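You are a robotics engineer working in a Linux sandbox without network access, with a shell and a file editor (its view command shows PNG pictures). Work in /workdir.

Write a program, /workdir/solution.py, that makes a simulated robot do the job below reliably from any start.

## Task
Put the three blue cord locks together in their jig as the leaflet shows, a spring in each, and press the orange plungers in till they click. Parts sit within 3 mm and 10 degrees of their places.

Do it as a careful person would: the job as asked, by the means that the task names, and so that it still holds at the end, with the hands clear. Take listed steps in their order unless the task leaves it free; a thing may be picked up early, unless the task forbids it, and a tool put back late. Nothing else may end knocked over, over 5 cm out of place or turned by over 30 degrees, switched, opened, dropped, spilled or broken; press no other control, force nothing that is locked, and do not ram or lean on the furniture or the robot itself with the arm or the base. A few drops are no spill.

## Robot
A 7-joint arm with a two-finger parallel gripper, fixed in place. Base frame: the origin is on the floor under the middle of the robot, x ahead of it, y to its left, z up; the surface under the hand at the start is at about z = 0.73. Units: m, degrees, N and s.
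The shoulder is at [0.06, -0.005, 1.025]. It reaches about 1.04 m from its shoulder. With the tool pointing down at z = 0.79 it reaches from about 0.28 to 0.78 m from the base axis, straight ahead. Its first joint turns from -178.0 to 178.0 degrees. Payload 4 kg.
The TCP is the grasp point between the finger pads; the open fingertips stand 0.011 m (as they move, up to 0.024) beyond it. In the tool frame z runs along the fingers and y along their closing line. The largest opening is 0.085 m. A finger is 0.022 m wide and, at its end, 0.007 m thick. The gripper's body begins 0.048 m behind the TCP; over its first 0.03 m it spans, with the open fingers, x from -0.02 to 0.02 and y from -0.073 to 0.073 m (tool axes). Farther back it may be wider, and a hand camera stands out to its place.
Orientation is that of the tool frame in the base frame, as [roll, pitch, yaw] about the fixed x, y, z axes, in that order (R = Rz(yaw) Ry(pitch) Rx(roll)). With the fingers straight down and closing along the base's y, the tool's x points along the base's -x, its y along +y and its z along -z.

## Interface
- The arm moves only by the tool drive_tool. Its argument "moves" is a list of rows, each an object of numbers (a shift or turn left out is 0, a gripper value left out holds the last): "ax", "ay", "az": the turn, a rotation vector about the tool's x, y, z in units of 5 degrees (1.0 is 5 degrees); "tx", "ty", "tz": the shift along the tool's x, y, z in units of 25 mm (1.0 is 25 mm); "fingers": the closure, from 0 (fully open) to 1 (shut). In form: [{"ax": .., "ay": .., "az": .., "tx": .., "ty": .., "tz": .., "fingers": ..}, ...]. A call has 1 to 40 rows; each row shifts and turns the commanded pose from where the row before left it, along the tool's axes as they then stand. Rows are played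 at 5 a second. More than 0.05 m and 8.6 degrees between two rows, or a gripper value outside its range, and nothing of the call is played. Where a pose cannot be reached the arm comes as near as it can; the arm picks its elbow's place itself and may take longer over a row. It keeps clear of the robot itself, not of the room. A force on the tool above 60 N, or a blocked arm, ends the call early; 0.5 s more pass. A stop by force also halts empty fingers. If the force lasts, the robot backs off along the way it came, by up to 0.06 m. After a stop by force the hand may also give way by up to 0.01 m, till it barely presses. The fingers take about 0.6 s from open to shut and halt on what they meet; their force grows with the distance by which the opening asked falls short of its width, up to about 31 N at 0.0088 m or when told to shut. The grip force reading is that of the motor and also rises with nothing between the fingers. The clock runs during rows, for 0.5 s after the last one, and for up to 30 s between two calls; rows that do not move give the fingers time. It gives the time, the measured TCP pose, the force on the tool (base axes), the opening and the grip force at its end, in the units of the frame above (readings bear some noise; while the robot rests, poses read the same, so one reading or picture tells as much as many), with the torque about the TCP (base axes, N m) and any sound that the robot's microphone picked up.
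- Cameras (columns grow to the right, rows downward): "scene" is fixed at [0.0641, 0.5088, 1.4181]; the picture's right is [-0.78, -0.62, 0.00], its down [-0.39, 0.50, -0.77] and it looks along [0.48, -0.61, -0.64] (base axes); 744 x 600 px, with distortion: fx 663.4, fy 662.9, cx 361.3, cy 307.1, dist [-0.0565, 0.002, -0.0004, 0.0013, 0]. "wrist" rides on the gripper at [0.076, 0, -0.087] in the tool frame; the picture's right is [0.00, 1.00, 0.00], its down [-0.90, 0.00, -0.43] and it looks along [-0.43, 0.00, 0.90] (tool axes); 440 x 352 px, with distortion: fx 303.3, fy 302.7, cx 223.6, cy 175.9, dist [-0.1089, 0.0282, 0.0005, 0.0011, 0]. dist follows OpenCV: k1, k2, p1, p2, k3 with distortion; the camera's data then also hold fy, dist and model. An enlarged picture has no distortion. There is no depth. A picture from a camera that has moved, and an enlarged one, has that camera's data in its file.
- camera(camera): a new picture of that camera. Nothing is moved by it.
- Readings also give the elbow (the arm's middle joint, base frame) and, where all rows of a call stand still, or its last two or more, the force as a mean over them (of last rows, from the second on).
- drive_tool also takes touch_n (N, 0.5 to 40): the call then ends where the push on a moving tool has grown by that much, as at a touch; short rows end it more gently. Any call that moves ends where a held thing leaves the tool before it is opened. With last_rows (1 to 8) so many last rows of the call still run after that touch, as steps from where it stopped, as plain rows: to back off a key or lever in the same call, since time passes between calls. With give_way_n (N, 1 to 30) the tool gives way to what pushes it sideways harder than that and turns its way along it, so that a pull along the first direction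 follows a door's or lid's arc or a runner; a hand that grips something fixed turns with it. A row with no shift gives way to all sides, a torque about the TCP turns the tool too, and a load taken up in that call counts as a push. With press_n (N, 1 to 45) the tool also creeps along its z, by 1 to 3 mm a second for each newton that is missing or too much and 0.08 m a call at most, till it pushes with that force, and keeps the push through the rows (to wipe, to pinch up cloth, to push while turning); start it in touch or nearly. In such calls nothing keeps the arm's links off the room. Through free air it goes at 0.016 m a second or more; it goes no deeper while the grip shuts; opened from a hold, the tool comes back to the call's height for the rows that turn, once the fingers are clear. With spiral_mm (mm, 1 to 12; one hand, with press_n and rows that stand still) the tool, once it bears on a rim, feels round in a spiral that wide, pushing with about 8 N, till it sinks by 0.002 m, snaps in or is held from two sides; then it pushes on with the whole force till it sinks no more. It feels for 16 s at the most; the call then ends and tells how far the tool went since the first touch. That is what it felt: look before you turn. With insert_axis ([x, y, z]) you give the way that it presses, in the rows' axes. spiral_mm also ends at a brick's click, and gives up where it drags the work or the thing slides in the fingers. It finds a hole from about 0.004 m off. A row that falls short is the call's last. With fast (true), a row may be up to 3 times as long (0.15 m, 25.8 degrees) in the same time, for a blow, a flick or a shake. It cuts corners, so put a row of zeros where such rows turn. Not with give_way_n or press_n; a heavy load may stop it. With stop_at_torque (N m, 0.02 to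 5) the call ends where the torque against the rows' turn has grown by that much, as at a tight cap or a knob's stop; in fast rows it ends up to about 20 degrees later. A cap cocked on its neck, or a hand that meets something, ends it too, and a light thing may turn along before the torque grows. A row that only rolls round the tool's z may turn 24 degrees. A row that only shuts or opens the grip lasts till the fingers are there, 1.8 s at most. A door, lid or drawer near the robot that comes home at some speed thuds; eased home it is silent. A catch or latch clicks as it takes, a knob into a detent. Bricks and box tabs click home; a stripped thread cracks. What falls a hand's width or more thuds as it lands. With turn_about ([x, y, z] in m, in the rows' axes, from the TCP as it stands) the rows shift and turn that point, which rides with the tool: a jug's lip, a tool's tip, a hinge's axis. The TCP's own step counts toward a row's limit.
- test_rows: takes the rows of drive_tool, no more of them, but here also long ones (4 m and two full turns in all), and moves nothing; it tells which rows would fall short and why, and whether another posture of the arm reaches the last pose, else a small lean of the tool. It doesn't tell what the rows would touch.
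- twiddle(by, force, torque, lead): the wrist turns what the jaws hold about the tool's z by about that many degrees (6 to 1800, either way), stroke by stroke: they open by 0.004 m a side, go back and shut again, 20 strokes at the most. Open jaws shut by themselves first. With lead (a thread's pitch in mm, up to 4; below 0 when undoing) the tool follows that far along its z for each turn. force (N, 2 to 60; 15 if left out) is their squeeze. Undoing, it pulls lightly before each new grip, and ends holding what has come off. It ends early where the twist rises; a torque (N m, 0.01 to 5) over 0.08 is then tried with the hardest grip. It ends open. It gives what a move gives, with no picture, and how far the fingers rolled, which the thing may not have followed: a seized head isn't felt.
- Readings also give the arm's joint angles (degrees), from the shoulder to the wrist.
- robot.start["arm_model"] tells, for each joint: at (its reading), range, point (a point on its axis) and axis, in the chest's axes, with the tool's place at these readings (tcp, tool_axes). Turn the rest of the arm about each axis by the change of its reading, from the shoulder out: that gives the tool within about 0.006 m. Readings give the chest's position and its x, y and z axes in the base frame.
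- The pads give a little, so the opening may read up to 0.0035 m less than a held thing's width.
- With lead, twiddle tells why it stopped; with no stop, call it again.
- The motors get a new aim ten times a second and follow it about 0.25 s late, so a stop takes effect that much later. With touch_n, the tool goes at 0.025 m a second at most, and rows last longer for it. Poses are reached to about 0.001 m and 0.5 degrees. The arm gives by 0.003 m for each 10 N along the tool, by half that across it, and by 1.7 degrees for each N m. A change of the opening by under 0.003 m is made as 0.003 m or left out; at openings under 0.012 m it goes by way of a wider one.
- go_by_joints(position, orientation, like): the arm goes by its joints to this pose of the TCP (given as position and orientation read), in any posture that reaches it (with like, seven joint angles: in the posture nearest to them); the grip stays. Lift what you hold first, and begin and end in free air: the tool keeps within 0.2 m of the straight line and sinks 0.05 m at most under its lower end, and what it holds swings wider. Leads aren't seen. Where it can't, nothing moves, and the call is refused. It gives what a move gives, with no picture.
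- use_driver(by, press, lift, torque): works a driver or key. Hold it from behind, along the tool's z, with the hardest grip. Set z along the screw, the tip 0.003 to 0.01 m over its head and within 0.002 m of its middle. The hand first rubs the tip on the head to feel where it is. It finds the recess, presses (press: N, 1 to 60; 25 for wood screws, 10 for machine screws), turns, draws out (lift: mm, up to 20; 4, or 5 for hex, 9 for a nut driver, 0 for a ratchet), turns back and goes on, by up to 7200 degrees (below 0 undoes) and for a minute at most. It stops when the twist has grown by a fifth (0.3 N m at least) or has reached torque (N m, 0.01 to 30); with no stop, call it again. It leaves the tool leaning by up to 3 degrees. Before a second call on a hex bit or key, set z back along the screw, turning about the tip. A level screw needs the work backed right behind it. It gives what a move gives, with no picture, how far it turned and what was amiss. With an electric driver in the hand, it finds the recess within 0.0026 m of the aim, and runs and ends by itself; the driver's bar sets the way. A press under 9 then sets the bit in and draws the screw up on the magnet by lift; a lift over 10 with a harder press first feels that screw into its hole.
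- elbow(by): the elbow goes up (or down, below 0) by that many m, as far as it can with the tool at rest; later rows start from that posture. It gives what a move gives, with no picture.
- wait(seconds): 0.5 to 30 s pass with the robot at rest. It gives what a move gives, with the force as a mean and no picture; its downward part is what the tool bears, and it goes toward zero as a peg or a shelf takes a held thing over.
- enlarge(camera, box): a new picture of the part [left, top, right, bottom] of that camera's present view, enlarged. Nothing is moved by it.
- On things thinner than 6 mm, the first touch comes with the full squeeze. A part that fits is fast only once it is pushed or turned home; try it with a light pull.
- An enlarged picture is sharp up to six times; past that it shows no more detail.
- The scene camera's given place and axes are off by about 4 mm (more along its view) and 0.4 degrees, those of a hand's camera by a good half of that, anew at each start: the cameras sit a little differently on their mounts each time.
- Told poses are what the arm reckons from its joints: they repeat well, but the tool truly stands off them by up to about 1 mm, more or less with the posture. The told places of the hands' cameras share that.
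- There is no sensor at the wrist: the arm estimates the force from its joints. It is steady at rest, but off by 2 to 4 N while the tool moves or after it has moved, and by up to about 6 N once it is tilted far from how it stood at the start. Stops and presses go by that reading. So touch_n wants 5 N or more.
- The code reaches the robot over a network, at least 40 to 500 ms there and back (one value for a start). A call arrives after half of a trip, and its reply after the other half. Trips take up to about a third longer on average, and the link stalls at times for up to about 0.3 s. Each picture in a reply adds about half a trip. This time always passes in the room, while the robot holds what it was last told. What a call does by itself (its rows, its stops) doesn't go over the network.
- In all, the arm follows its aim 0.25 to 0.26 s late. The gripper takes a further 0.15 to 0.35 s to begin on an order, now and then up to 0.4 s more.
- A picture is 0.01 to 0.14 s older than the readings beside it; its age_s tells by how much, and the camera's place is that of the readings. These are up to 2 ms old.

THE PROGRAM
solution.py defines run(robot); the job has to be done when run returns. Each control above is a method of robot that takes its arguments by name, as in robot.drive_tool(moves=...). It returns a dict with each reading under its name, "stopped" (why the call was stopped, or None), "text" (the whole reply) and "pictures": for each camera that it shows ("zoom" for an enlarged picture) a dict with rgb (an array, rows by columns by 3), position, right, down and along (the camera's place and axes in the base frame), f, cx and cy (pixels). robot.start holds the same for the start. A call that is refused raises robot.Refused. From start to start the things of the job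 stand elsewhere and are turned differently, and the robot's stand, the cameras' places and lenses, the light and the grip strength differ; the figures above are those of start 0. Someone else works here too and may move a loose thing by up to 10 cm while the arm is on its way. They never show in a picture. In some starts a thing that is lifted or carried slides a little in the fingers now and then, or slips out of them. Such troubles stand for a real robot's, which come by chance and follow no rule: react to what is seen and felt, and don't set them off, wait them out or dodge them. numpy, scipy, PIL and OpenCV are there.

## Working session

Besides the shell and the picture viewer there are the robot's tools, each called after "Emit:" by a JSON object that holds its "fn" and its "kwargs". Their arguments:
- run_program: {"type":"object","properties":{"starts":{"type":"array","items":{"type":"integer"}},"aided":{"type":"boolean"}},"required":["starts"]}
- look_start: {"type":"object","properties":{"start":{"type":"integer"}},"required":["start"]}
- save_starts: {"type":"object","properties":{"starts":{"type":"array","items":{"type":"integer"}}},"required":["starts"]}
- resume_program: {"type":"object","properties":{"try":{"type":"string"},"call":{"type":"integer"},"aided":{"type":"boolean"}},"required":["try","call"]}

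Start 0 reads:
time: 0.0
position: [0.483, -0.2071, 1.0165]
orientation: [179.9, 0.3, 179.9]
contact_force: [0.0, 0.0, 0.0]
wrist_torque: [0.0, 0.0, 0.0]
width: 0.0853
grip_force: 0.0
joint angles: [-1.0, 26.1, 39.4, 83.3, -16.9, 76.4, -138.6]
elbow: [0.2491, -0.0098, 1.4011]
chest position: [0.0001, 0.0001, 1.0248]
chest axes: [[1.0, 0.0, 0.0], [0.0, 1.0, 0.0], [0.0, 0.0, 1.0]]
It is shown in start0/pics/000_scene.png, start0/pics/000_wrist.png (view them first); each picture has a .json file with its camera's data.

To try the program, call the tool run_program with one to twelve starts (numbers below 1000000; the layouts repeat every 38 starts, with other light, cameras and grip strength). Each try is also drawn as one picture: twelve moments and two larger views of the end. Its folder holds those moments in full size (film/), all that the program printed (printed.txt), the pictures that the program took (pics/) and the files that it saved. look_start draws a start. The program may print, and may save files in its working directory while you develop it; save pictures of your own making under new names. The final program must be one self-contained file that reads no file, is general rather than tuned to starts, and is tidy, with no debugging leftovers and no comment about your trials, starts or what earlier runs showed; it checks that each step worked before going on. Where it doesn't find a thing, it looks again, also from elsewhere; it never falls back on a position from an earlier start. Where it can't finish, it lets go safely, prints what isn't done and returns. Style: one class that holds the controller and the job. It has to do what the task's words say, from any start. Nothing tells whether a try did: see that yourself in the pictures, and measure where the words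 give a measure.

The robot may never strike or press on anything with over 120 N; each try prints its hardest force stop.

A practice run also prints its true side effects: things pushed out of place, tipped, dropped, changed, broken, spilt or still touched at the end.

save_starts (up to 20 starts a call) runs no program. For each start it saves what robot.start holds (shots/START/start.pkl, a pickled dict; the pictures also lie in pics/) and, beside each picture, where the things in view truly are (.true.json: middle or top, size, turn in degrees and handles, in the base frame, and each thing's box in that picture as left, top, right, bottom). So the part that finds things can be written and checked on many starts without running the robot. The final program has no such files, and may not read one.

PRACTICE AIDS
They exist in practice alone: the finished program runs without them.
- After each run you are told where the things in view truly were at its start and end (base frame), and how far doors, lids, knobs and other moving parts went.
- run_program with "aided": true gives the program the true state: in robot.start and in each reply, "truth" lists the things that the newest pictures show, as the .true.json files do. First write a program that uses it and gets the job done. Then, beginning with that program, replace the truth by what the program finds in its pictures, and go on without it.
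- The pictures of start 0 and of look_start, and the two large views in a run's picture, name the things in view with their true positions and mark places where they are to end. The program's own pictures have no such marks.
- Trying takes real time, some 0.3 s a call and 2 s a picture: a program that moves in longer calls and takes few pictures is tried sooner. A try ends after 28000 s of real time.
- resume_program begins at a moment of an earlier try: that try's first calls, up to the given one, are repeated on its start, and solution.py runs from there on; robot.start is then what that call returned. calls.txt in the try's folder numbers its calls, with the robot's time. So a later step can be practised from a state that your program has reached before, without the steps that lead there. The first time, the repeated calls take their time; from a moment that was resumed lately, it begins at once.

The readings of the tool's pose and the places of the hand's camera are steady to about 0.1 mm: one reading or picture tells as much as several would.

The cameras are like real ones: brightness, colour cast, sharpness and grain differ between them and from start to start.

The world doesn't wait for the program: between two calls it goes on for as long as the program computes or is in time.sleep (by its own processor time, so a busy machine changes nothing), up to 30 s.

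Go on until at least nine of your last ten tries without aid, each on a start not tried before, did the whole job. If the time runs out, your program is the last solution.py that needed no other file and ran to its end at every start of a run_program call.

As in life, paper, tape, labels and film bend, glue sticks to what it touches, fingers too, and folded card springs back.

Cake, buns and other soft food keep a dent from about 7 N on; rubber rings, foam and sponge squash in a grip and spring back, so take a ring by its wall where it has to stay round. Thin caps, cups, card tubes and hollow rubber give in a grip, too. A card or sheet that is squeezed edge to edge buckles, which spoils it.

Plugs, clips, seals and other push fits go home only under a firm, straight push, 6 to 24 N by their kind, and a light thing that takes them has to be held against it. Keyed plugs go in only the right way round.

```bash
cd /workdir; ls -laR . | head -50; cat start0/pics/*.json; nproc; free -g; python3 -c "import cv2, scipy, numpy; print(cv2.__version__, scipy.__version__, numpy.__version__)"
```

```text
.:
total 16
drwxr-xr-x  4 agent agent 4096 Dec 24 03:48 .
drwxr-xr-x 22 root  root  4096 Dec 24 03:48 ..
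drwxr-xr-x  2 agent agent 4096 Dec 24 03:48 pics
drwxr-xr-x  3 agent agent 4096 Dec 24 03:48 start0

./pics:
total 8
drwxr-xr-x 2 agent agent 4096 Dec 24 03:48 .
drwxr-xr-x 4 agent agent 4096 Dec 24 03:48 ..

./start0:
total 12
drwxr-xr-x 3 agent agent 4096 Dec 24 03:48 .
drwxr-xr-x 4 agent agent 4096 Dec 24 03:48 ..
drwxr-xr-x 2 agent agent 4096 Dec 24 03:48 pics

./start0/pics:
total 872
drwxr-xr-x 2 agent agent   4096 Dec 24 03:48 .
drwxr-xr-x 3 agent agent   4096 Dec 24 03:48 ..
-rw-r--r-- 1 agent agent    275 Jan  1  1970 000_scene.json
-rw-r--r-- 1 agent agent 632680 Jan  1  1970 000_scene.png
-rw-r--r-- 1 agent agent    274 Jan  1  1970 000_wrist.json
-rw-r--r-- 1 agent agent 241240 Jan  1  1970 000_wrist.png
{"position": [0.0641, 0.5088, 1.4181], "right": [-0.7846, -0.62, 0.0], "down": [-0.3946, 0.4993, -0.7713], "along": [0.4782, -0.6052, -0.6364], "f": 663.4, "cx": 361.3, "cy": 307.1, "fy": 662.9, "dist": [-0.0565, 0.002, -0.0004, 0.0013, 0], "model": "radial", "age_s": 0.111}{"position": [0.4065, -0.2075, 1.1033], "right": [-0.0005, 1.0, 0.0001], "down": [0.9008, 0.0005, 0.4342], "along": [0.4342, 0.0003, -0.9008], "f": 303.3, "cx": 223.6, "cy": 175.9, "fy": 302.7, "dist": [-0.1089, 0.0282, 0.0005, 0.0011, 0], "model": "radial", "age_s": 0.117}2
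               total        used        free      shared  buff/cache   available
Mem:               3           0           3           0           0           3
Swap:              0           0           0
4.12.0 1.16.1 2.3.5
```

View /workdir/start0/pics/000_scene.png

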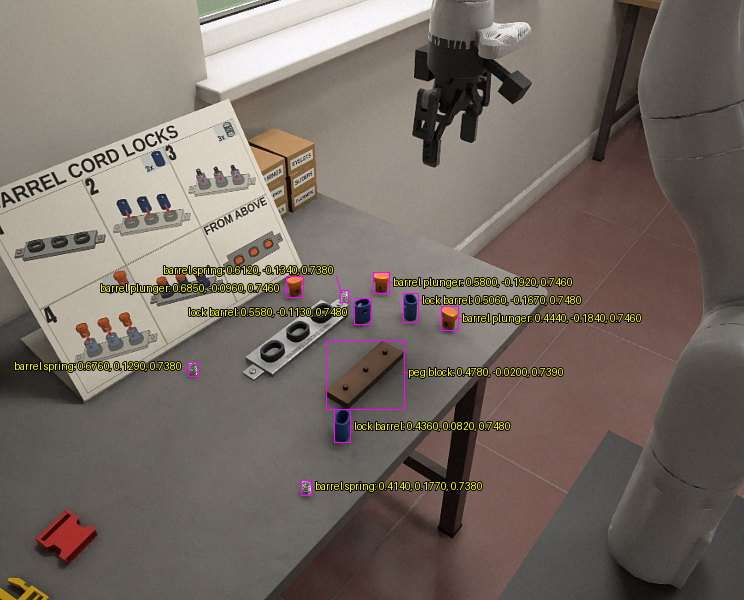

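View /workdir/start0/pics/000_wrist.png

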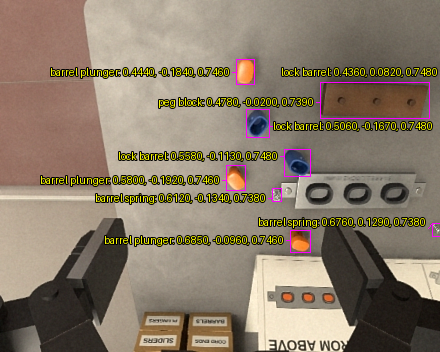

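Emit:
{"fn": "save_starts", "kwargs": {"starts": [0,1,2,3,4,5,6,7,8,9,10,11,12,13,14,15,16,17,18,19]}}

```text
shots/0: start.pkl, pics/000_scene.true.json, pics/000_wrist.true.json
shots/1: start.pkl, pics/000_scene.true.json, pics/000_wrist.true.json
shots/2: start.pkl, pics/000_scene.true.json, pics/000_wrist.true.json
shots/3: start.pkl, pics/000_scene.true.json, pics/000_wrist.true.json
shots/4: start.pkl, pics/000_scene.true.json, pics/000_wrist.true.json
shots/5: start.pkl, pics/000_scene.true.json, pics/000_wrist.true.json
shots/6: start.pkl, pics/000_scene.true.json, pics/000_wrist.true.json
shots/7: start.pkl, pics/000_scene.true.json, pics/000_wrist.true.json
shots/8: start.pkl, pics/000_scene.true.json, pics/000_wrist.true.json
shots/9: start.pkl, pics/000_scene.true.json, pics/000_wrist.true.json
shots/10: start.pkl, pics/000_scene.true.json, pics/000_wrist.true.json
shots/11: start.pkl, pics/000_scene.true.json, pics/000_wrist.true.json
shots/12: start.pkl, pics/000_scene.true.json, pics/000_wrist.true.json
shots/13: start.pkl, pics/000_scene.true.json, pics/000_wrist.true.json
shots/14: start.pkl, pics/000_scene.true.json, pics/000_wrist.true.json
shots/15: start.pkl, pics/000_scene.true.json, pics/000_wrist.true.json
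shots/16: start.pkl, pics/000_scene.true.json, pics/000_wrist.true.json
shots/17: start.pkl, pics/000_scene.true.json, pics/000_wrist.true.json
shots/18: start.pkl, pics/000_scene.true.json, pics/000_wrist.true.json
shots/19: start.pkl, pics/000_scene.true.json, pics/000_wrist.true.json
```

```bash
cd /workdir; ls -R shots | head -30; cat shots/0/pics/*.true.json
```

```text
shots:
0
1
10
11
12
13
14
15
16
17
18
19
2
3
4
5
6
7
8
9

shots/0:
pics
start.pkl

shots/0/pics:
000_scene.json
000_scene.png
000_scene.true.json
{"time_s": 0.0, "things": [{"name": "lock barrel", "centre": [0.506, -0.167, 0.748], "size": [0.026, 0.019, 0.036], "yaw": -35.0, "tilt": 0, "foot_top_z": [0.73, 0.766], "box": [403, 293, 418, 322]}, {"name": "barrel spring", "centre": [0.414, 0.177, 0.738], "size": [0.012, 0.012, 0.016], "yaw": -148.0, "tilt": 0, "foot_top_z": [0.73, 0.746], "box": [301, 480, 311, 495]}, {"name": "lock barrel", "centre": [0.558, -0.113, 0.748], "size": [0.026, 0.019, 0.036], "yaw": -114.0, "tilt": 0, "foot_top_z": [0.73, 0.766], "box": [354, 298, 371, 324]}, {"name": "barrel spring", "centre": [0.612, -0.134, 0.738], "size": [0.012, 0.012, 0.016], "yaw": 106.0, "tilt": 0, "foot_top_z": [0.73, 0.746], "box": [340, 290, 348, 302]}, {"name": "lock barrel", "centre": [0.436, 0.082, 0.748], "size": [0.026, 0.019, 0.036], "yaw": -65.0, "tilt": 0, "foot_top_z": [0.73, 0.766], "box": [334, 409, 350, 442]}, {"name": "barrel spring", "centre": [0.676, 0.129, 0.738], "size": [0.012, 0.012, 0.016], "yaw": 3.0, "tilt": 0, "foot_top_z": [0.73, 0.746], "box": [188, 362, 198, 376]}, {"name": "barrel plunger", "centre": [0.444, -0.184, 0.746], "size": [0.026, 0.019, 0.032], "yaw": -6.0, "tilt": 0, "foot_top_z": [0.73, 0.762], "box": [441, 306, 458, 330]}, {"name": "barrel plunger", "centre":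 [0.685, -0.096, 0.746], "size": [0.026, 0.019, 0.032], "yaw": 70.0, "tilt": 0, "foot_top_z": [0.73, 0.762], "box": [286, 276, 303, 297]}, {"name": "barrel plunger", "centre": [0.58, -0.192, 0.746], "size": [0.026, 0.019, 0.032], "yaw": 39.0, "tilt": 0, "foot_top_z": [0.73, 0.762], "box": [373, 272, 389, 293]}, {"name": "peg block", "centre": [0.478, -0.02, 0.739], "size": [0.13, 0.04, 0.019], "yaw": -90.0, "tilt": 0, "foot_top_z": [0.73, 0.749], "box": [326, 340, 404, 409]}]}{"time_s": 0.0, "things": [{"name": "lock barrel", "centre": [0.506, -0.167, 0.748], "size": [0.026, 0.019, 0.036], "yaw": -35.0, "tilt": 0, "foot_top_z": [0.73, 0.766], "box": [246, 109, 269, 137]}, {"name": "barrel spring", "centre": [0.414, 0.177, 0.738], "size": [0.012, 0.012, 0.016], "yaw": -148.0, "tilt": 0, "foot_top_z": [0.73, 0.746]}, {"name": "lock barrel", "centre": [0.558, -0.113, 0.748], "size": [0.026, 0.019, 0.036], "yaw": -114.0, "tilt": 0, "foot_top_z": [0.73, 0.766], "box": [284, 149, 310, 176]}, {"name": "barrel spring", "centre": [0.612, -0.134, 0.738], "size": [0.012, 0.012, 0.016], "yaw": 106.0, "tilt": 0, "foot_top_z": [0.73, 0.746], "box": [272, 188, 281, 201]}, {"name": "lock barrel", "centre": [0.436, 0.082, 0.748], "size": [0.026, 0.019, 0.036], "yaw": -65.0, "tilt": 0, "foot_top_z": [0.73, 0.766], "box": [445, 61, 453, 78]}, {"name": "barrel spring", "centre": [0.676, 0.129, 0.738], "size": [0.012, 0.012, 0.016], "yaw": 3.0, "tilt": 0, "foot_top_z": [0.73, 0.746], "box": [432, 223, 444, 236]}, {"name": "barrel plunger", "centre": [0.444, -0.184, 0.746], "size": [0.026, 0.019, 0.032], "yaw": -6.0, "tilt": 0, "foot_top_z": [0.73, 0.762], "box": [236, 59, 254, 84]}, {"name": "barrel plunger", "centre": [0.685, -0.096, 0.746], "size": [0.026, 0.019, 0.032], "yaw": 70.0, "tilt":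 0, "foot_top_z": [0.73, 0.762], "box": [290, 230, 310, 252]}, {"name": "barrel plunger", "centre": [0.58, -0.192, 0.746], "size": [0.026, 0.019, 0.032], "yaw": 39.0, "tilt": 0, "foot_top_z": [0.73, 0.762], "box": [226, 165, 245, 190]}, {"name": "peg block", "centre": [0.478, -0.02, 0.739], "size": [0.13, 0.04, 0.019], "yaw": -90.0, "tilt": 0, "foot_top_z": [0.73, 0.749], "box": [320, 82, 429, 118]}]}
```

```bash
cd /workdir; python3 -c "
import pickle
d=pickle.load(open('shots/0/start.pkl','rb'))
def show(d,ind=0):
    for k,v in d.items():
        if isinstance(v,dict): print(' '*ind,k); show(v,ind+2)
        elif hasattr(v,'shape'): print(' '*ind,k,v.shape,v.dtype)
        else: print(' '*ind,k,repr(v)[:1500])
show(d)
"
python3 -c "
from PIL import Image
ims=[Image.open(f'/workdir/shots/{i}/pics/000_scene.png').convert('RGB') for i in range(1,7)]
W=Image.new('RGB',(744*3,1200))
for i,m in enumerate(ims): W.paste(m,((i%3)*744,(i//3)*600))
W.save('/tmp/m.png')
ims=[Image.open(f'/workdir/shots/{i}/pics/000_wrist.png').convert('RGB') for i in range(0,16)]
W=Image.new('RGB',(440*4,352*4))
for i,m in enumerate(ims): W.paste(m,((i%4)*440,(i//4)*352))
W.save('/tmp/w.png')
"
```

```text
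 stopped None
 text 'time: 0.0\nposition: [0.483, -0.2071, 1.0165]\norientation: [179.9, 0.3, 179.9]\ncontact_force: [0.0, 0.0, 0.0]\nwrist_torque: [0.0, 0.0, 0.0]\nwidth: 0.0853\ngrip_force: 0.0\njoint angles: [-1.0, 26.1, 39.4, 83.3, -16.9, 76.4, -138.6]\nelbow: [0.2491, -0.0098, 1.4011]\nchest position: [0.0001, 0.0001, 1.0248]\nchest axes: [[1.0, 0.0, 0.0], [0.0, 1.0, 0.0], [0.0, 0.0, 1.0]]'
 time 0.0
 position [0.483, -0.2071, 1.0165]
 orientation [179.9, 0.3, 179.9]
 contact_force [0.0, 0.0, 0.0]
 wrist_torque [0.0, 0.0, 0.0]
 width 0.0853
 grip_force 0.0
 joint angles [-1.0, 26.1, 39.4, 83.3, -16.9, 76.4, -138.6]
 elbow [0.2491, -0.0098, 1.4011]
 chest position [0.0001, 0.0001, 1.0248]
 chest axes [[1.0, 0.0, 0.0], [0.0, 1.0, 0.0], [0.0, 0.0, 1.0]]
 pictures
   scene
     position (3,) float64
     right (3,) float64
     down (3,) float64
     along (3,) float64
     f 663.4
     cx 361.3
     cy 307.1
     fy 662.9
     dist (5,) float64
     model 'radial'
     age_s 0.111
     rgb (600, 744, 3) uint8
   wrist
     position (3,) float64
     right (3,) float64
     down (3,) float64
     along (3,) float64
     f 303.3
     cx 223.6
     cy 175.9
     fy 302.7
     dist (5,) float64
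     model 'radial'
     age_s 0.117
     rgb (352, 440, 3) uint8
 arm_model
   at [-1.03, 26.12, 39.45, 83.31, -16.93, 76.38, -138.56]
   range [[-175.0, 175.0], [-126.0, 126.0], [-175.0, 175.0], [2.0, 145.0], [-175.0, 175.0], [-117.0, 117.0], [-175.0, 175.0]]
   point [[0.06, 0.0, -0.1284], [0.0599, -0.0054, 0.0], [0.1524, -0.0134, 0.1889], [0.2487, -0.0102, 0.376], [0.4043, -0.1396, 0.3257], [0.4815, -0.2078, 0.301], [0.4824, -0.2074, 0.1335]]
   axis [[0.0, 0.0, 1.0], [0.018, 0.9998, 0.0], [-0.4401, 0.0079, -0.8979], [0.5843, 0.7618, -0.2797], [-0.7285, 0.6442, 0.233], [0.6631, 0.7485, 0.0037], [-0.0044, -0.0011, 1.0]]
   slides [False, False, False, False, False, False, False]
   tcp [0.483, -0.2073, -0.0085]
   tool_axes [[-1.0, 0.0018, -0.0044], [0.0018, 1.0, 0.0011], [0.0044, 0.0011, -1.0]]
```

View /tmp/m.png

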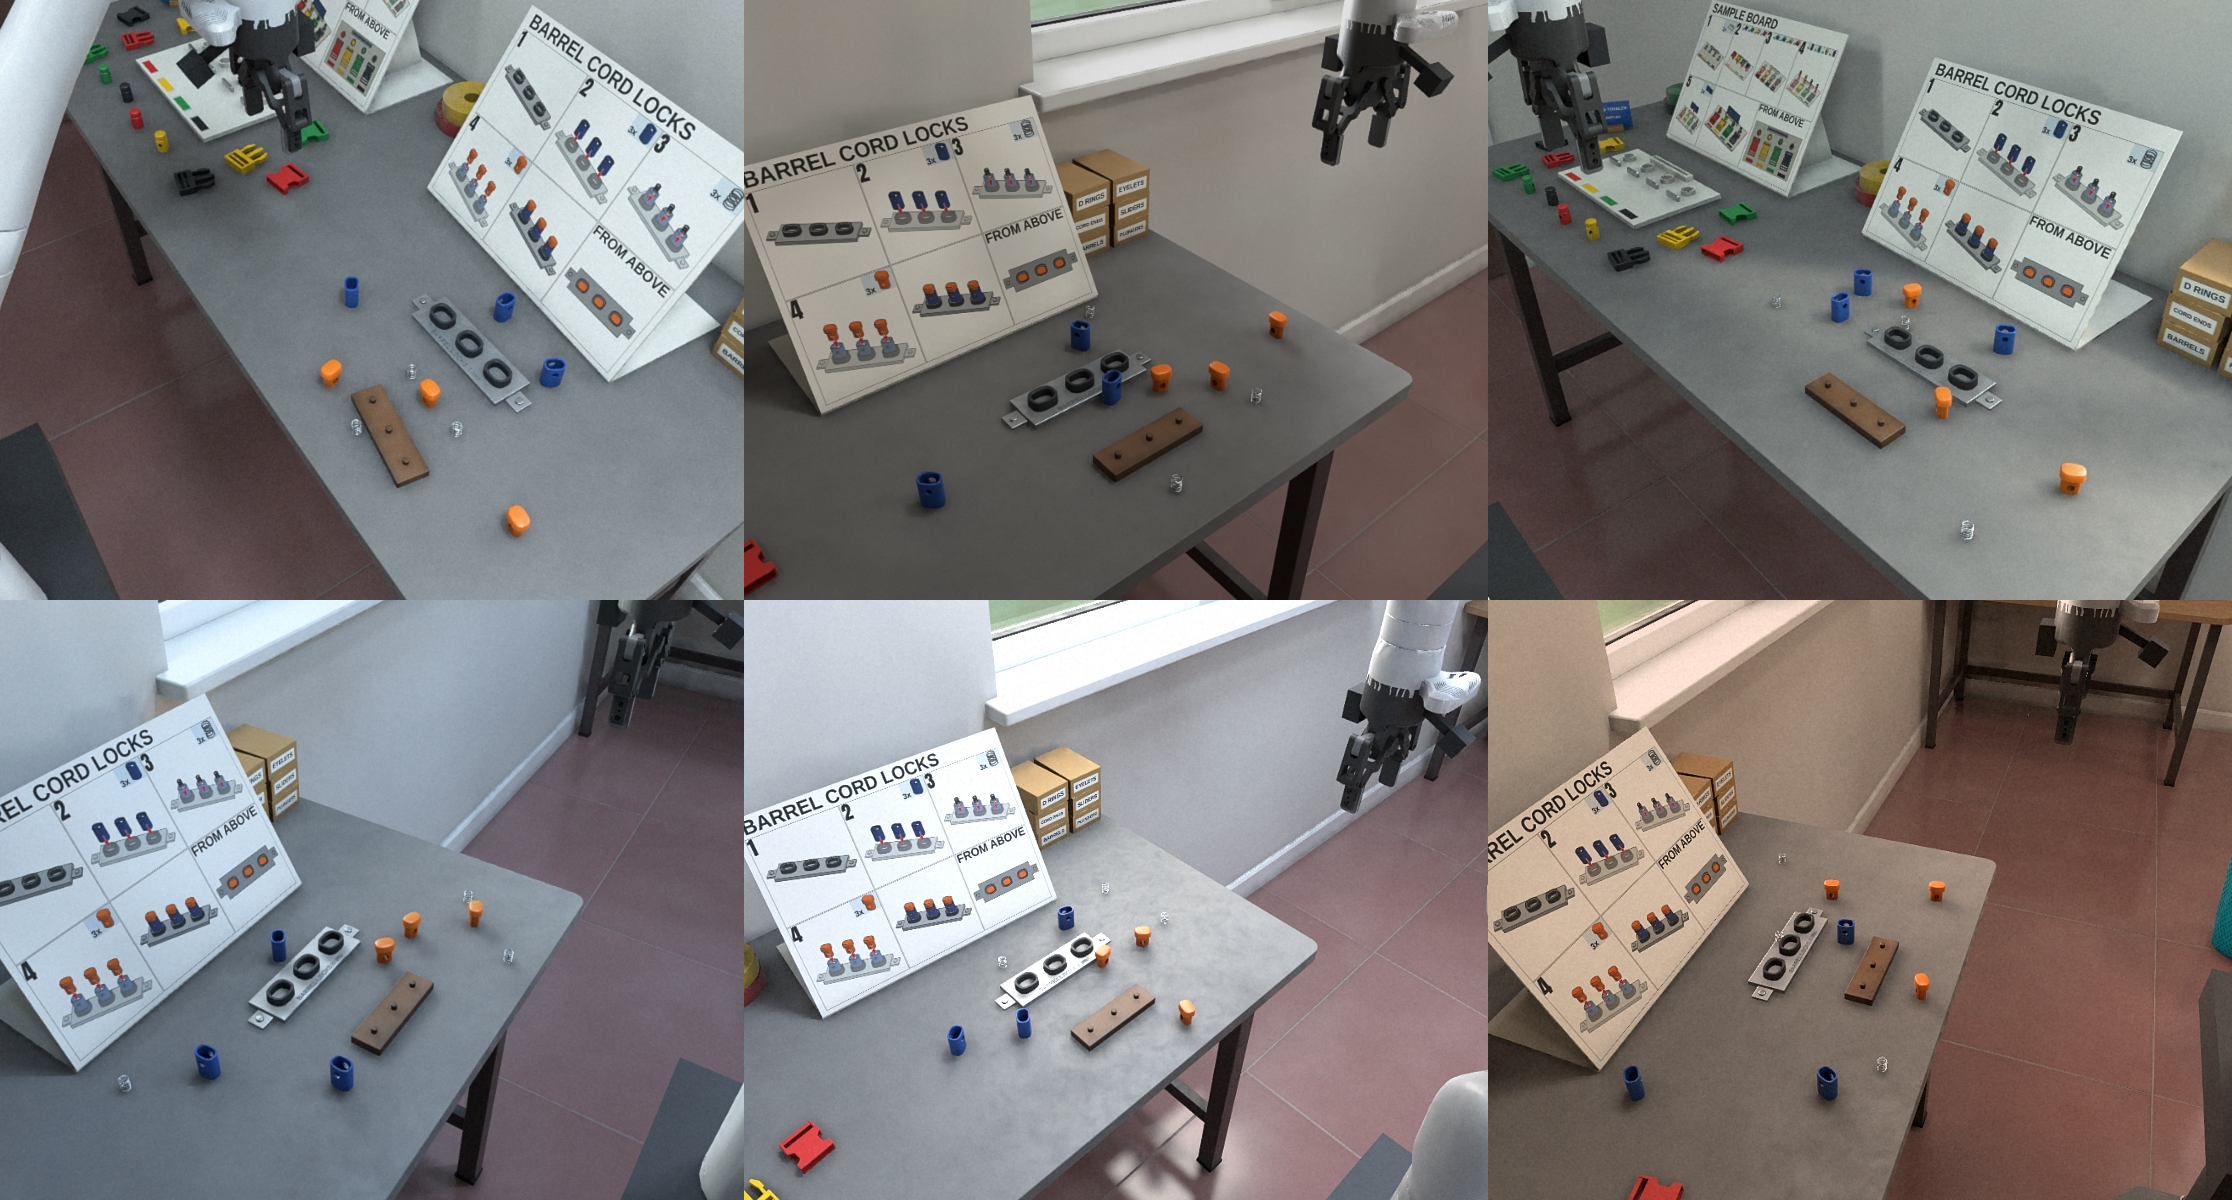

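View /tmp/w.png

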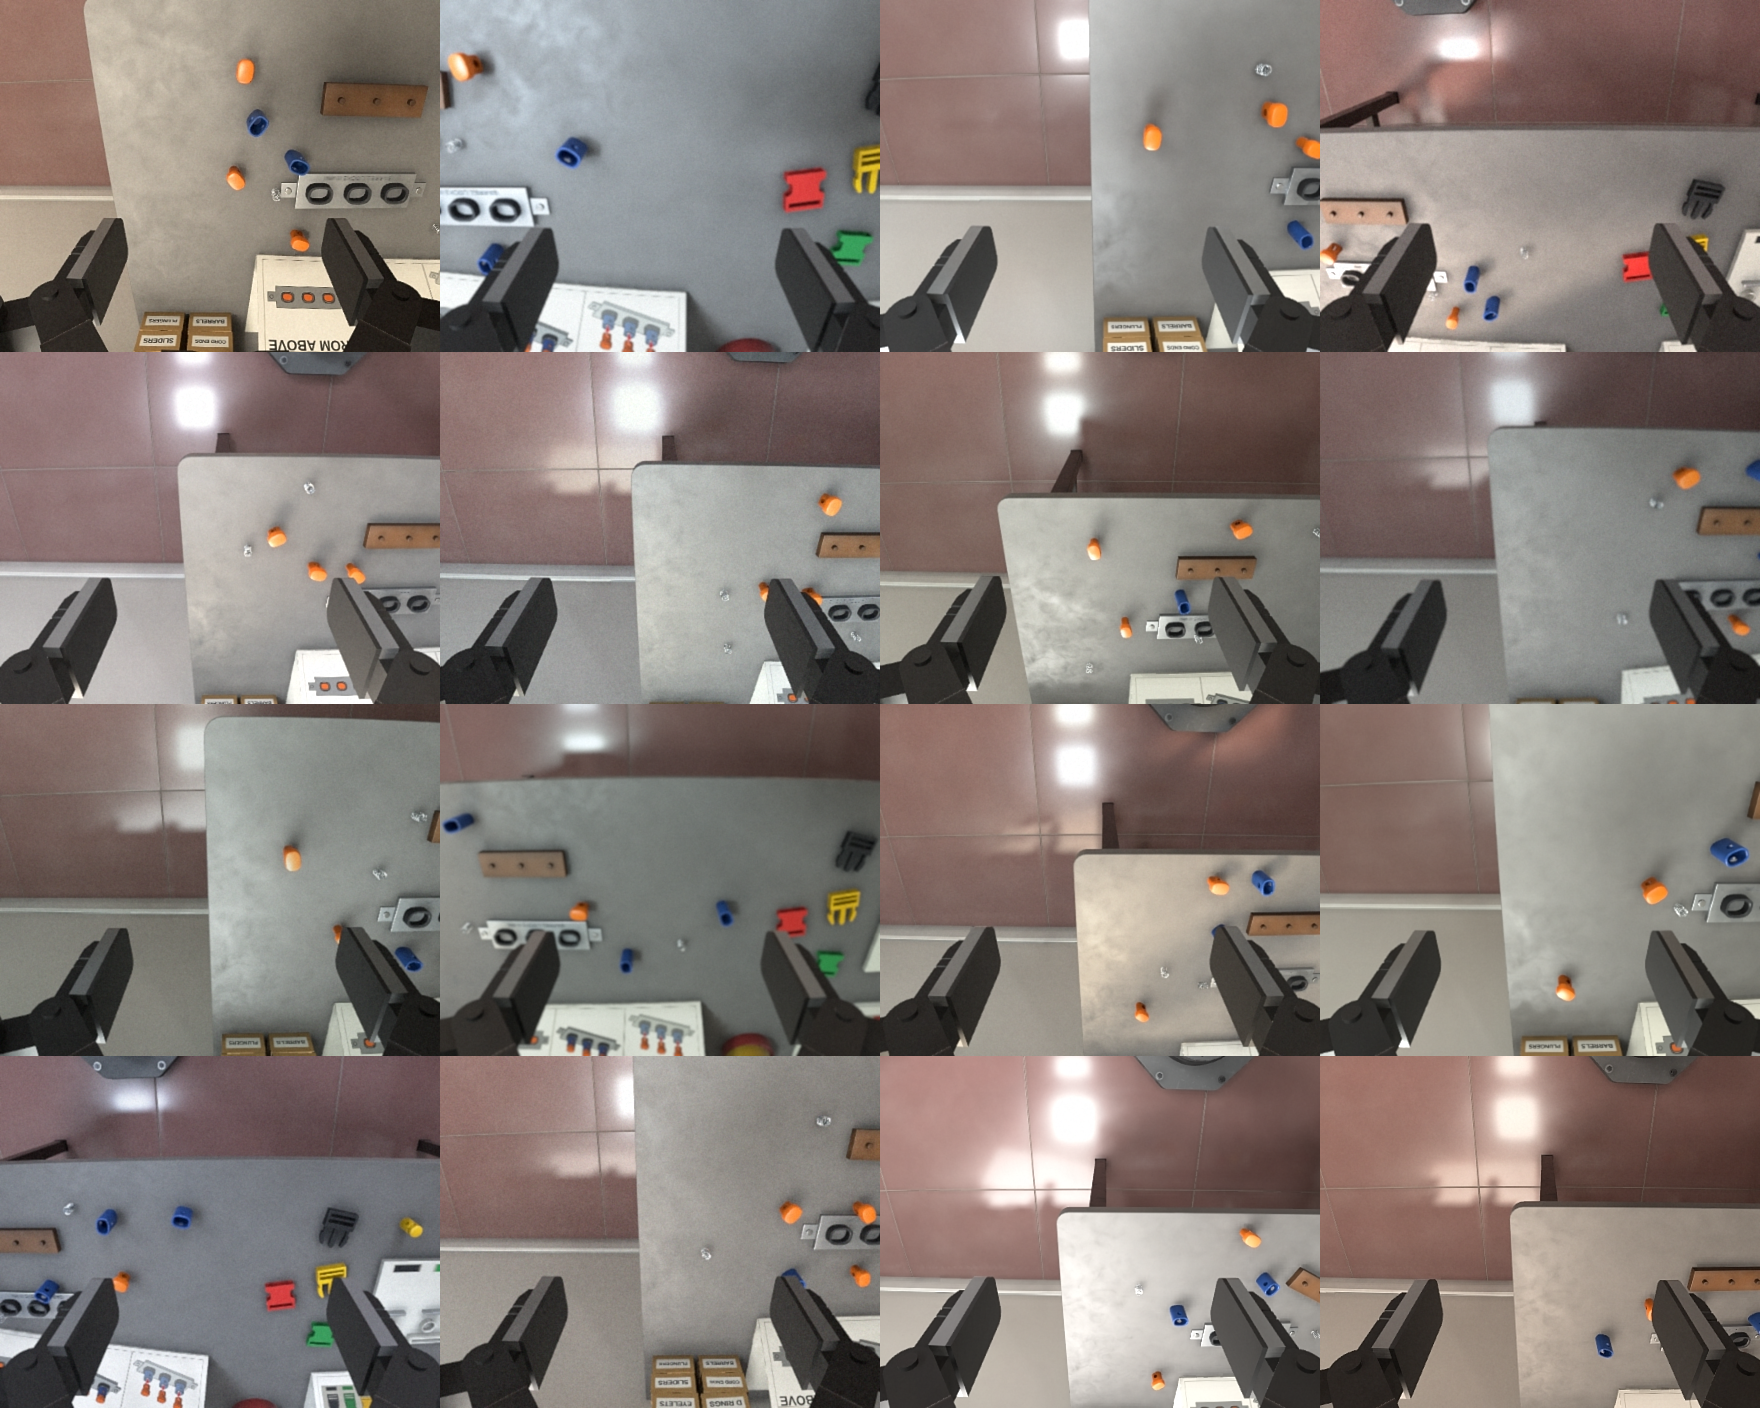

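```bash
cd /workdir; python3 -c "
import json,pickle,numpy as np
np.set_printoptions(precision=3,suppress=True)
for i in range(20):
    d=pickle.load(open(f'shots/{i}/start.pkl','rb'))
    t=json.load(open(f'shots/{i}/pics/000_scene.true.json'))['things']
    s=d['pictures']['scene'];w=d['pictures']['wrist']
    print(i,d['position'],d['orientation'],d['joint angles'],'chest',d['chest position'])
    print('   scene',s['position'],s['along'],s['f'],s['rgb'].shape,'wrist',w['position']-d['position'],w['along'],w['f'],w['dist'])
    print('   ',[(x['name'].split()[-1][:3],x['centre'][0],x['centre'][1],x['foot_top_z'][0],x['yaw']) for x in t])
"
```

```text
0 [0.483, -0.2071, 1.0165] [179.9, 0.3, 179.9] [-1.0, 26.1, 39.4, 83.3, -16.9, 76.4, -138.6] chest [0.0001, 0.0001, 1.0248]
   scene [0.064 0.509 1.418] [ 0.478 -0.605 -0.636] 663.4 (600, 744, 3) wrist [-0.077 -0.     0.087] [ 0.434  0.    -0.901] 303.3 [-0.109  0.028  0.001  0.001  0.   ]
    [('bar', 0.506, -0.167, 0.73, -35.0), ('spr', 0.414, 0.177, 0.73, -148.0), ('bar', 0.558, -0.113, 0.73, -114.0), ('spr', 0.612, -0.134, 0.73, 106.0), ('bar', 0.436, 0.082, 0.73, -65.0), ('spr', 0.676, 0.129, 0.73, 3.0), ('plu', 0.444, -0.184, 0.73, -6.0), ('plu', 0.685, -0.096, 0.73, 70.0), ('plu', 0.58, -0.192, 0.73, 39.0), ('blo', 0.478, -0.02, 0.73, -90.0)]
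1 [0.5384, 0.2823, 0.9721] [-180.0, 0.0, -180.0] [16.2, 39.8, -28.3, 67.4, 18.1, 77.0, 137.1] chest [-0.0, -0.0002, 1.0248]
   scene [ 0.218 -0.404  1.498] [ 0.367  0.55  -0.75 ] 762.4 (600, 744, 3) wrist [-0.075 -0.001  0.087] [ 0.431  0.002 -0.902] 303.3 [-0.109  0.028  0.001  0.001  0.   ]
    [('bar', 0.58, 0.182, 0.73, -125.0), ('spr', 0.57, -0.058, 0.73, -62.0), ('bar', 0.711, -0.063, 0.73, -29.0), ('spr', 0.475, 0.008, 0.73, -141.0), ('bar', 0.731, 0.05, 0.73, 4.0), ('spr', 0.575, 0.038, 0.73, -89.0), ('plu', 0.548, -0.188, 0.73, -98.0), ('plu', 0.569, -0.006, 0.73, -90.0), ('plu', 0.487, 0.083, 0.73, 12.0), ('soc', 0.633, 0.448, 0.73, -82.0), ('cli', 0.511, 0.524, 0.73, -102.0), ('cli', 0.606, 0.531, 0.73, -80.0), ('blo', 0.502, -0.019, 0.73, -100.0), ('soc', 0.723, 0.532, 0.73, -96.0), ('lea', 0.881, 0.095, 0.73, -95.0), ('tog', 0.503, 0.635, 0.73, -40.0)]
2 [0.5037, -0.2048, 0.9987] [-179.9, 0.1, -179.8] [-2.2, 29.0, 36.7, 81.7, -17.4, 75.0, -139.9] chest [0.0001, 0.0001, 1.0248]
   scene [0.013 0.561 1.337] [ 0.657 -0.517 -0.548] 771.5 (600, 744, 3) wrist [-0.075  0.     0.087] [ 0.431 -0.001 -0.902] 303.3 [-0.109  0.028  0.001  0.001  0.   ]
    [('bar', 0.569, 0.111, 0.73, -73.0), ('spr', 0.729, 0.022, 0.73, -165.0), ('bar', 0.679, 0.076, 0.73, -155.0), ('spr', 0.412, 0.149, 0.73, -45.0), ('bar', 0.554, 0.361, 0.73, -133.0), ('spr', 0.458, -0.024, 0.73, -52.0), ('plu', 0.547, 0.052, 0.73, 73.0), ('plu', 0.535, -0.148, 0.73, -5.0), ('plu', 0.506, -0.007, 0.73, -175.0), ('blo', 0.478, 0.13, 0.73, -90.0), ('eye', 0.918, -0.165, 0.81, -91.0)]
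3 [0.3679, 0.3478, 1.0213] [-180.0, 0.0, -180.0] [43.4, 22.8, -7.3, 82.6, 2.9, 74.7, 129.0] chest [0.0001, -0.0, 1.0247]
   scene [ 0.08  -0.4    1.318] [ 0.561  0.611 -0.559] 742.1 (600, 744, 3) wrist [-0.076 -0.     0.087] [ 0.43   0.001 -0.903] 303.3 [-0.109  0.028  0.001  0.001  0.   ]
    [('bar', 0.752, 0.035, 0.73, -52.0), ('spr', 0.487, -0.125, 0.73, 151.0), ('bar', 0.714, 0.26, 0.73, -50.0), ('spr', 0.696, 0.158, 0.73, -158.0), ('bar', 0.646, 0.234, 0.73, -179.0), ('spr', 0.601, 0.318, 0.73, -16.0), ('plu', 0.609, -0.161, 0.73, 124.0), ('plu', 0.741, 0.189, 0.73, 162.0), ('plu', 0.601, 0.008, 0.73, 51.0), ('cli', 0.511, 0.574, 0.73, -102.0), ('soc', 0.633, 0.498, 0.73, -82.0), ('blo', 0.528, 0.08, 0.73, -90.0), ('cli', 0.606, 0.581, 0.73, -80.0)]
4 [0.3447, -0.3039, 1.0609] [-180.0, 0.0, -180.0] [-46.5, 14.8, 0.8, 86.3, -0.2, 78.8, -132.7] chest [0.0001, -0.0001, 1.0248]
   scene [0.169 0.548 1.426] [ 0.422 -0.654 -0.628] 769.8 (600, 744, 3) wrist [-0.076  0.001  0.087] [ 0.431 -0.    -0.902] 303.3 [-0.109  0.028  0.001  0.001  0.   ]
    [('bar', 0.659, -0.029, 0.73, 129.0), ('spr', 0.672, 0.237, 0.73, -23.0), ('bar', 0.608, 0.169, 0.73, -179.0), ('spr', 0.401, -0.184, 0.73, 105.0), ('bar', 0.473, 0.1, 0.73, 176.0), ('spr', 0.502, -0.268, 0.73, 119.0), ('plu', 0.534, -0.16, 0.73, -102.0), ('plu', 0.538, -0.097, 0.73, -130.0), ('plu', 0.472, -0.228, 0.73, 118.0)]
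5 [0.3864, -0.326, 1.0493] [-180.0, 0.1, 179.9] [-30.8, 21.6, 21.5, 80.1, -7.9, 79.8, -127.8] chest [0.0001, 0.0001, 1.0248]
   scene [0.067 0.432 1.507] [ 0.55  -0.514 -0.658] 694.4 (600, 744, 3) wrist [-0.075 -0.     0.087] [ 0.43   0.001 -0.903] 303.3 [-0.109  0.028  0.001  0.001  0.   ]
    [('bar', 0.723, -0.098, 0.73, 76.0), ('spr', 0.621, -0.224, 0.73, 120.0), ('bar', 0.635, 0.174, 0.73, -54.0), ('spr', 0.721, 0.033, 0.73, 101.0), ('bar', 0.597, 0.088, 0.73, 144.0), ('spr', 0.744, -0.206, 0.73, -38.0), ('plu', 0.456, -0.093, 0.73, -18.0), ('plu', 0.618, -0.083, 0.73, -78.0), ('plu', 0.608, -0.159, 0.73, -130.0)]
6 [0.4329, -0.1553, 1.0678] [-179.9, 0.0, -179.9] [-4.6, 13.2, 23.4, 88.2, -5.2, 79.7, -151.6] chest [-0.0, -0.0, 1.0246]
   scene [0.412 0.733 1.42 ] [ 0.261 -0.745 -0.614] 694.4 (600, 744, 3) wrist [-0.076 -0.     0.087] [ 0.431 -0.001 -0.902] 303.3 [-0.109  0.028  0.001  0.001  0.   ]
    [('bar', 0.613, 0.25, 0.73, -28.0), ('spr', 0.562, 0.193, 0.73, 83.0), ('bar', 0.688, -0.022, 0.73, -167.0), ('spr', 0.867, -0.185, 0.73, -114.0), ('bar', 0.83, 0.33, 0.73, -50.0), ('spr', 0.779, 0.02, 0.738, 166.0), ('plu', 0.585, -0.171, 0.73, -167.0), ('plu', 0.55, 0.052, 0.73, -61.0), ('plu', 0.747, -0.117, 0.73, -166.0), ('blo', 0.628, 0.03, 0.73, -90.0)]
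7 [0.4394, -0.2996, 1.0188] [179.9, -0.1, 180.0] [-25.2, 25.6, 20.8, 79.6, -9.1, 76.5, -133.7] chest [0.0, -0.0, 1.0247]
   scene [ 0.41  -0.881  1.039] [ 0.115  0.979 -0.166] 744.7 (600, 744, 3) wrist [-0.076 -0.     0.088] [ 0.431  0.003 -0.903] 303.3 [-0.109  0.028  0.001  0.001  0.   ]
    [('bar', 0.589, 0.036, 0.73, 44.0), ('spr', 0.502, -0.152, 0.73, -176.0), ('bar', 0.454, -0.022, 0.73, 125.0), ('spr', 0.7, -0.175, 0.73, -35.0), ('bar', 0.572, 0.168, 0.73, 107.0), ('spr', 0.706, -0.109, 0.73, -18.0), ('plu', 0.711, 0.02, 0.73, 65.0), ('plu', 0.718, -0.038, 0.73, 131.0), ('plu', 0.463, -0.124, 0.73, 124.0), ('blo', 0.528, -0.02, 0.73, -90.0)]
8 [0.5083, -0.193, 1.0052] [180.0, 0.1, 180.0] [1.4, 29.3, 40.5, 81.1, -19.1, 76.5, -140.1] chest [0.0, 0.0001, 1.0248]
   scene [ 0.395 -0.642  1.334] [ 0.135  0.837 -0.531] 742.2 (600, 744, 3) wrist [-0.076 -0.     0.087] [ 0.431  0.    -0.902] 303.3 [-0.109  0.028  0.001  0.001  0.   ]
    [('bar', 0.729, 0.079, 0.73, -104.0), ('spr', 0.515, 0.042, 0.73, 72.0), ('bar', 0.451, 0.196, 0.73, -118.0), ('spr', 0.592, 0.007, 0.73, -31.0), ('bar', 0.727, 0.238, 0.73, 0.0), ('spr', 0.539, 0.395, 0.73, 116.0), ('plu', 0.738, 0.157, 0.73, 37.0), ('plu', 0.686, -0.031, 0.73, 42.0), ('plu', 0.566, -0.116, 0.73, -170.0), ('blo', 0.528, 0.13, 0.73, -90.0)]
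9 [0.4887, 0.2372, 1.0576] [180.0, 0.0, 179.9] [21.4, 25.7, -12.3, 71.8, 5.4, 83.0, 146.7] chest [-0.0001, -0.0001, 1.0248]
   scene [ 0.264 -0.575  1.373] [ 0.35   0.719 -0.6  ] 709.2 (600, 744, 3) wrist [-0.076 -0.     0.087] [ 0.43  -0.001 -0.903] 303.3 [-0.109  0.028  0.001  0.001  0.   ]
    [('bar', 0.511, -0.046, 0.73, -79.0), ('spr', 0.623, -0.242, 0.73, -131.0), ('bar', 0.656, 0.333, 0.73, 22.0), ('spr', 0.725, 0.27, 0.73, -156.0), ('bar', 0.75, 0.178, 0.73, -174.0), ('spr', 0.695, -0.094, 0.73, -178.0), ('plu', 0.771, -0.023, 0.73, -50.0), ('plu', 0.56, -0.188, 0.73, 76.0), ('plu', 0.653, 0.111, 0.73, -98.0), ('blo', 0.578, 0.03, 0.73, -90.0), ('soc', 0.683, 0.448, 0.73, -82.0), ('cli', 0.561, 0.524, 0.73, -102.0)]
10 [0.3258, -0.3244, 1.0599] [-180.0, 0.0, -180.0] [-50.7, 15.3, 0.2, 85.9, -0.1, 78.8, -129.1] chest [0.0002, 0.0001, 1.0249]
   scene [-0.257  0.653  1.552] [ 0.637 -0.561 -0.528] 771.5 (600, 744, 3) wrist [-0.075 -0.     0.087] [ 0.43   0.    -0.903] 303.3 [-0.109  0.028  0.001  0.001  0.   ]
    [('bar', 0.791, -0.03, 0.73, 23.0), ('spr', 0.487, 0.133, 0.73, 114.0), ('bar', 0.543, -0.133, 0.73, 137.0), ('spr', 0.662, -0.143, 0.728, -5.0), ('bar', 0.446, -0.087, 0.73, 8.0), ('spr', 0.627, -0.218, 0.73, 174.0), ('plu', 0.717, -0.254, 0.73, 50.0), ('plu', 0.74, -0.056, 0.73, 51.0), ('plu', 0.449, -0.157, 0.73, -95.0)]
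11 [0.4982, -0.2166, 0.9728] [180.0, 0.0, -180.0] [-4.6, 30.1, 35.1, 84.6, -17.8, 70.9, -138.2] chest [0.0001, 0.0, 1.0246]
   scene [0.07  0.561 1.485] [ 0.509 -0.495 -0.704] 621.2 (600, 744, 3) wrist [-0.076 -0.     0.087] [ 0.432 -0.    -0.902] 303.3 [-0.109  0.028  0.001  0.001  0.   ]
    [('bar', 0.527, 0.18, 0.73, 60.0), ('spr', 0.671, 0.253, 0.73, 119.0), ('bar', 0.462, 0.367, 0.73, 48.0), ('spr', 0.585, 0.138, 0.738, 41.0), ('bar', 0.534, -0.008, 0.73, -64.0), ('spr', 0.616, -0.044, 0.73, -69.0), ('plu', 0.736, -0.187, 0.73, -128.0), ('plu', 0.582, -0.088, 0.73, 129.0), ('plu', 0.565, 0.07, 0.73, 59.0), ('blo', 0.478, 0.08, 0.73, -90.0), ('eye', 0.918, -0.215, 0.81, -91.0)]
12 [0.344, 0.3047, 1.0574] [179.9, 0.0, -180.0] [46.8, 15.0, 0.1, 86.8, -0.1, 78.2, 133.3] chest [-0.0, 0.0, 1.0248]
   scene [-0.048 -0.307  1.455] [ 0.625  0.404 -0.667] 771.5 (600, 744, 3) wrist [-0.076  0.     0.087] [ 0.429  0.    -0.903] 303.3 [-0.109  0.028  0.001  0.001  0.   ]
    [('bar', 0.435, 0.247, 0.73, -104.0), ('spr', 0.425, 0.078, 0.73, 107.0), ('bar', 0.567, 0.01, 0.73, -125.0), ('spr', 0.387, -0.048, 0.73, -49.0), ('bar', 0.442, 0.136, 0.73, 174.0), ('spr', 0.63, -0.096, 0.738, 52.0), ('plu', 0.546, 0.141, 0.73, -121.0), ('plu', 0.468, -0.21, 0.73, 63.0), ('plu', 0.545, -0.112, 0.73, -39.0), ('cli', 0.461, 0.474, 0.73, -102.0), ('soc', 0.583, 0.398, 0.73, -82.0), ('cli', 0.556, 0.481, 0.73, -80.0), ('tog', 0.453, 0.585, 0.73, -40.0)]
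13 [0.4956, -0.1801, 1.0432] [-180.0, 0.1, 180.0] [3.9, 25.7, 42.1, 79.5, -17.1, 81.2, -142.0] chest [-0.0001, 0.0001, 1.0247]
   scene [ 0.121 -0.295  1.623] [ 0.45   0.394 -0.802] 771.5 (600, 744, 3) wrist [-0.075  0.     0.087] [ 0.433  0.    -0.901] 303.3 [-0.109  0.028  0.001  0.001  0.   ]
    [('bar', 0.462, 0.27, 0.73, 137.0), ('spr', 0.413, 0.249, 0.73, 36.0), ('bar', 0.685, 0.017, 0.73, -54.0), ('spr', 0.642, -0.12, 0.73, -164.0), ('bar', 0.413, 0.116, 0.73, 97.0), ('spr', 0.45, 0.02, 0.73, 34.0), ('plu', 0.571, -0.009, 0.73, -35.0), ('plu', 0.677, 0.126, 0.73, -167.0), ('plu', 0.57, 0.101, 0.73, 30.0), ('blo', 0.478, 0.13, 0.73, -90.0)]
14 [0.3084, -0.2949, 1.0797] [-180.0, 0.0, 180.0] [-49.5, 10.2, 0.7, 88.9, -0.1, 80.9, -129.8] chest [0.0001, 0.0, 1.0248]
   scene [0.426 0.5   1.544] [ 0.175 -0.617 -0.768] 723.9 (600, 744, 3) wrist [-0.076  0.001  0.087] [ 0.43   0.    -0.903] 303.3 [-0.109  0.028  0.001  0.001  0.   ]
    [('bar', 0.596, -0.162, 0.73, -86.0), ('spr', 0.548, -0.235, 0.73, -1.0), ('bar', 0.72, -0.019, 0.73, -120.0), ('spr', 0.662, 0.128, 0.73, -137.0), ('bar', 0.53, -0.015, 0.73, -33.0), ('spr', 0.584, 0.166, 0.73, 173.0), ('plu', 0.772, -0.183, 0.73, 130.0), ('plu', 0.601, -0.03, 0.73, 66.0), ('plu', 0.441, -0.067, 0.73, -117.0)]
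15 [0.331, -0.3184, 1.0467] [179.9, 0.0, -179.9] [-49.3, 15.6, 0.7, 88.1, -0.2, 76.5, -129.9] chest [-0.0, -0.0, 1.0246]
   scene [0.35  0.447 1.569] [ 0.278 -0.527 -0.803] 743.8 (600, 744, 3) wrist [-0.075  0.     0.087] [ 0.429  0.001 -0.903] 303.3 [-0.109  0.028  0.001  0.001  0.   ]
    [('bar', 0.55, 0.157, 0.73, 53.0), ('spr', 0.623, 0.248, 0.73, -135.0), ('bar', 0.615, 0.059, 0.73, -56.0), ('spr', 0.744, -0.018, 0.73, 41.0), ('bar', 0.658, -0.215, 0.73, 62.0), ('spr', 0.492, 0.104, 0.73, 176.0), ('plu', 0.578, -0.145, 0.73, -175.0), ('plu', 0.711, 0.065, 0.73, 141.0), ('plu', 0.578, -0.065, 0.73, 107.0)]
16 [0.5386, -0.1591, 0.9764] [-180.0, 0.0, -180.0] [6.7, 33.6, 43.0, 81.0, -23.1, 74.4, -142.3] chest [-0.0, 0.0, 1.0248]
   scene [0.292 0.596 1.395] [ 0.443 -0.641 -0.627] 771.5 (600, 744, 3) wrist [-0.076 -0.001  0.087] [ 0.431 -0.001 -0.902] 303.3 [-0.109  0.028  0.001  0.001  0.   ]
    [('bar', 0.743, 0.032, 0.73, -154.0), ('spr', 0.574, -0.036, 0.73, -7.0), ('bar', 0.73, 0.116, 0.73, -104.0), ('spr', 0.621, -0.128, 0.73, -42.0), ('bar', 0.721, 0.294, 0.73, 85.0), ('spr', 0.693, 0.117, 0.73, 41.0), ('plu', 0.631, 0.214, 0.73, -171.0), ('plu', 0.696, -0.134, 0.73, 138.0), ('plu', 0.785, -0.016, 0.73, 177.0), ('blo', 0.528, 0.03, 0.73, -90.0)]
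17 [0.5126, -0.1799, 1.012] [180.0, 0.0, -180.0] [2.2, 28.7, 39.1, 80.3, -18.0, 77.4, -142.7] chest [0.0001, -0.0, 1.0248]
   scene [0.168 0.495 1.374] [ 0.504 -0.636 -0.584] 691.1 (600, 744, 3) wrist [-0.075 -0.     0.087] [ 0.431 -0.    -0.902] 303.3 [-0.109  0.028  0.001  0.001  0.   ]
    [('bar', 0.758, 0.009, 0.73, 16.0), ('spr', 0.513, 0.09, 0.73, 79.0), ('bar', 0.563, 0.078, 0.73, -100.0), ('spr', 0.638, -0.206, 0.73, 31.0), ('bar', 0.528, -0.031, 0.73, 101.0), ('spr', 0.752, 0.102, 0.73, 64.0), ('plu', 0.763, -0.134, 0.73, 120.0), ('plu', 0.584, -0.131, 0.73, -112.0), ('plu', 0.649, -0.307, 0.73, -171.0), ('blo', 0.578, -0.02, 0.73, -90.0)]
18 [0.4871, -0.1739, 1.018] [-180.0, 0.0, 180.0] [5.3, 25.3, 42.3, 85.0, -17.2, 76.3, -141.7] chest [0.0001, 0.0001, 1.0247]
   scene [ 0.076 -0.555  1.334] [ 0.501  0.658 -0.561] 771.5 (600, 744, 3) wrist [-0.076 -0.     0.087] [ 0.431  0.001 -0.902] 303.3 [-0.109  0.028  0.001  0.001  0.   ]
    [('bar', 0.517, 0.145, 0.73, 141.0), ('spr', 0.389, -0.066, 0.73, 95.0), ('bar', 0.741, -0.143, 0.73, -96.0), ('spr', 0.56, -0.046, 0.73, 99.0), ('bar', 0.656, 0.062, 0.73, -35.0), ('spr', 0.512, 0.097, 0.73, 144.0), ('plu', 0.485, -0.203, 0.73, 130.0), ('plu', 0.589, -0.152, 0.73, 50.0), ('plu', 0.498, -0.125, 0.73, -44.0), ('blo', 0.472, 0.041, 0.73, -102.0)]
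19 [0.4469, -0.124, 1.0568] [-180.0, 0.0, -180.0] [6.8, 14.5, 32.3, 89.6, -7.9, 78.2, -153.7] chest [0.0, -0.0, 1.0247]
   scene [0.236 0.748 1.392] [ 0.226 -0.754 -0.616] 658.4 (600, 744, 3) wrist [-0.076  0.     0.087] [ 0.431 -0.    -0.902] 303.3 [-0.109  0.028  0.001  0.001  0.   ]
    [('bar', 0.624, 0.306, 0.73, 69.0), ('spr', 0.356, 0.118, 0.73, 150.0), ('bar', 0.369, 0.286, 0.73, 14.0), ('spr', 0.652, -0.024, 0.73, 41.0), ('bar', 0.376, -0.075, 0.73, 169.0), ('spr', 0.5, -0.05, 0.73, 62.0), ('plu', 0.516, 0.198, 0.73, -156.0), ('plu', 0.643, 0.088, 0.73, -165.0), ('plu', 0.578, 0.227, 0.73, 6.0), ('blo', 0.428, 0.08, 0.73, -90.0)]
```

Emit:
{"fn": "look_start", "kwargs": {"start": 5}}

```text
time: 0.0
position: [0.3864, -0.326, 1.0493]
orientation: [-180.0, 0.1, 179.9]
contact_force: [0.0, 0.0, 0.0]
wrist_torque: [0.0, 0.0, 0.0]
width: 0.0852
grip_force: 0.1
joint angles: [-30.8, 21.6, 21.5, 80.1, -7.9, 79.8, -127.8]
elbow: [0.192, -0.0851, 1.4149]
chest position: [0.0001, 0.0001, 1.0248]
chest axes: [[1.0, 0.0, 0.0], [0.0, 1.0, 0.0], [0.0, 0.0, 1.0]]
pictures: runs/002_start5/pics/000_scene.png, runs/002_start5/pics/000_wrist.png
```

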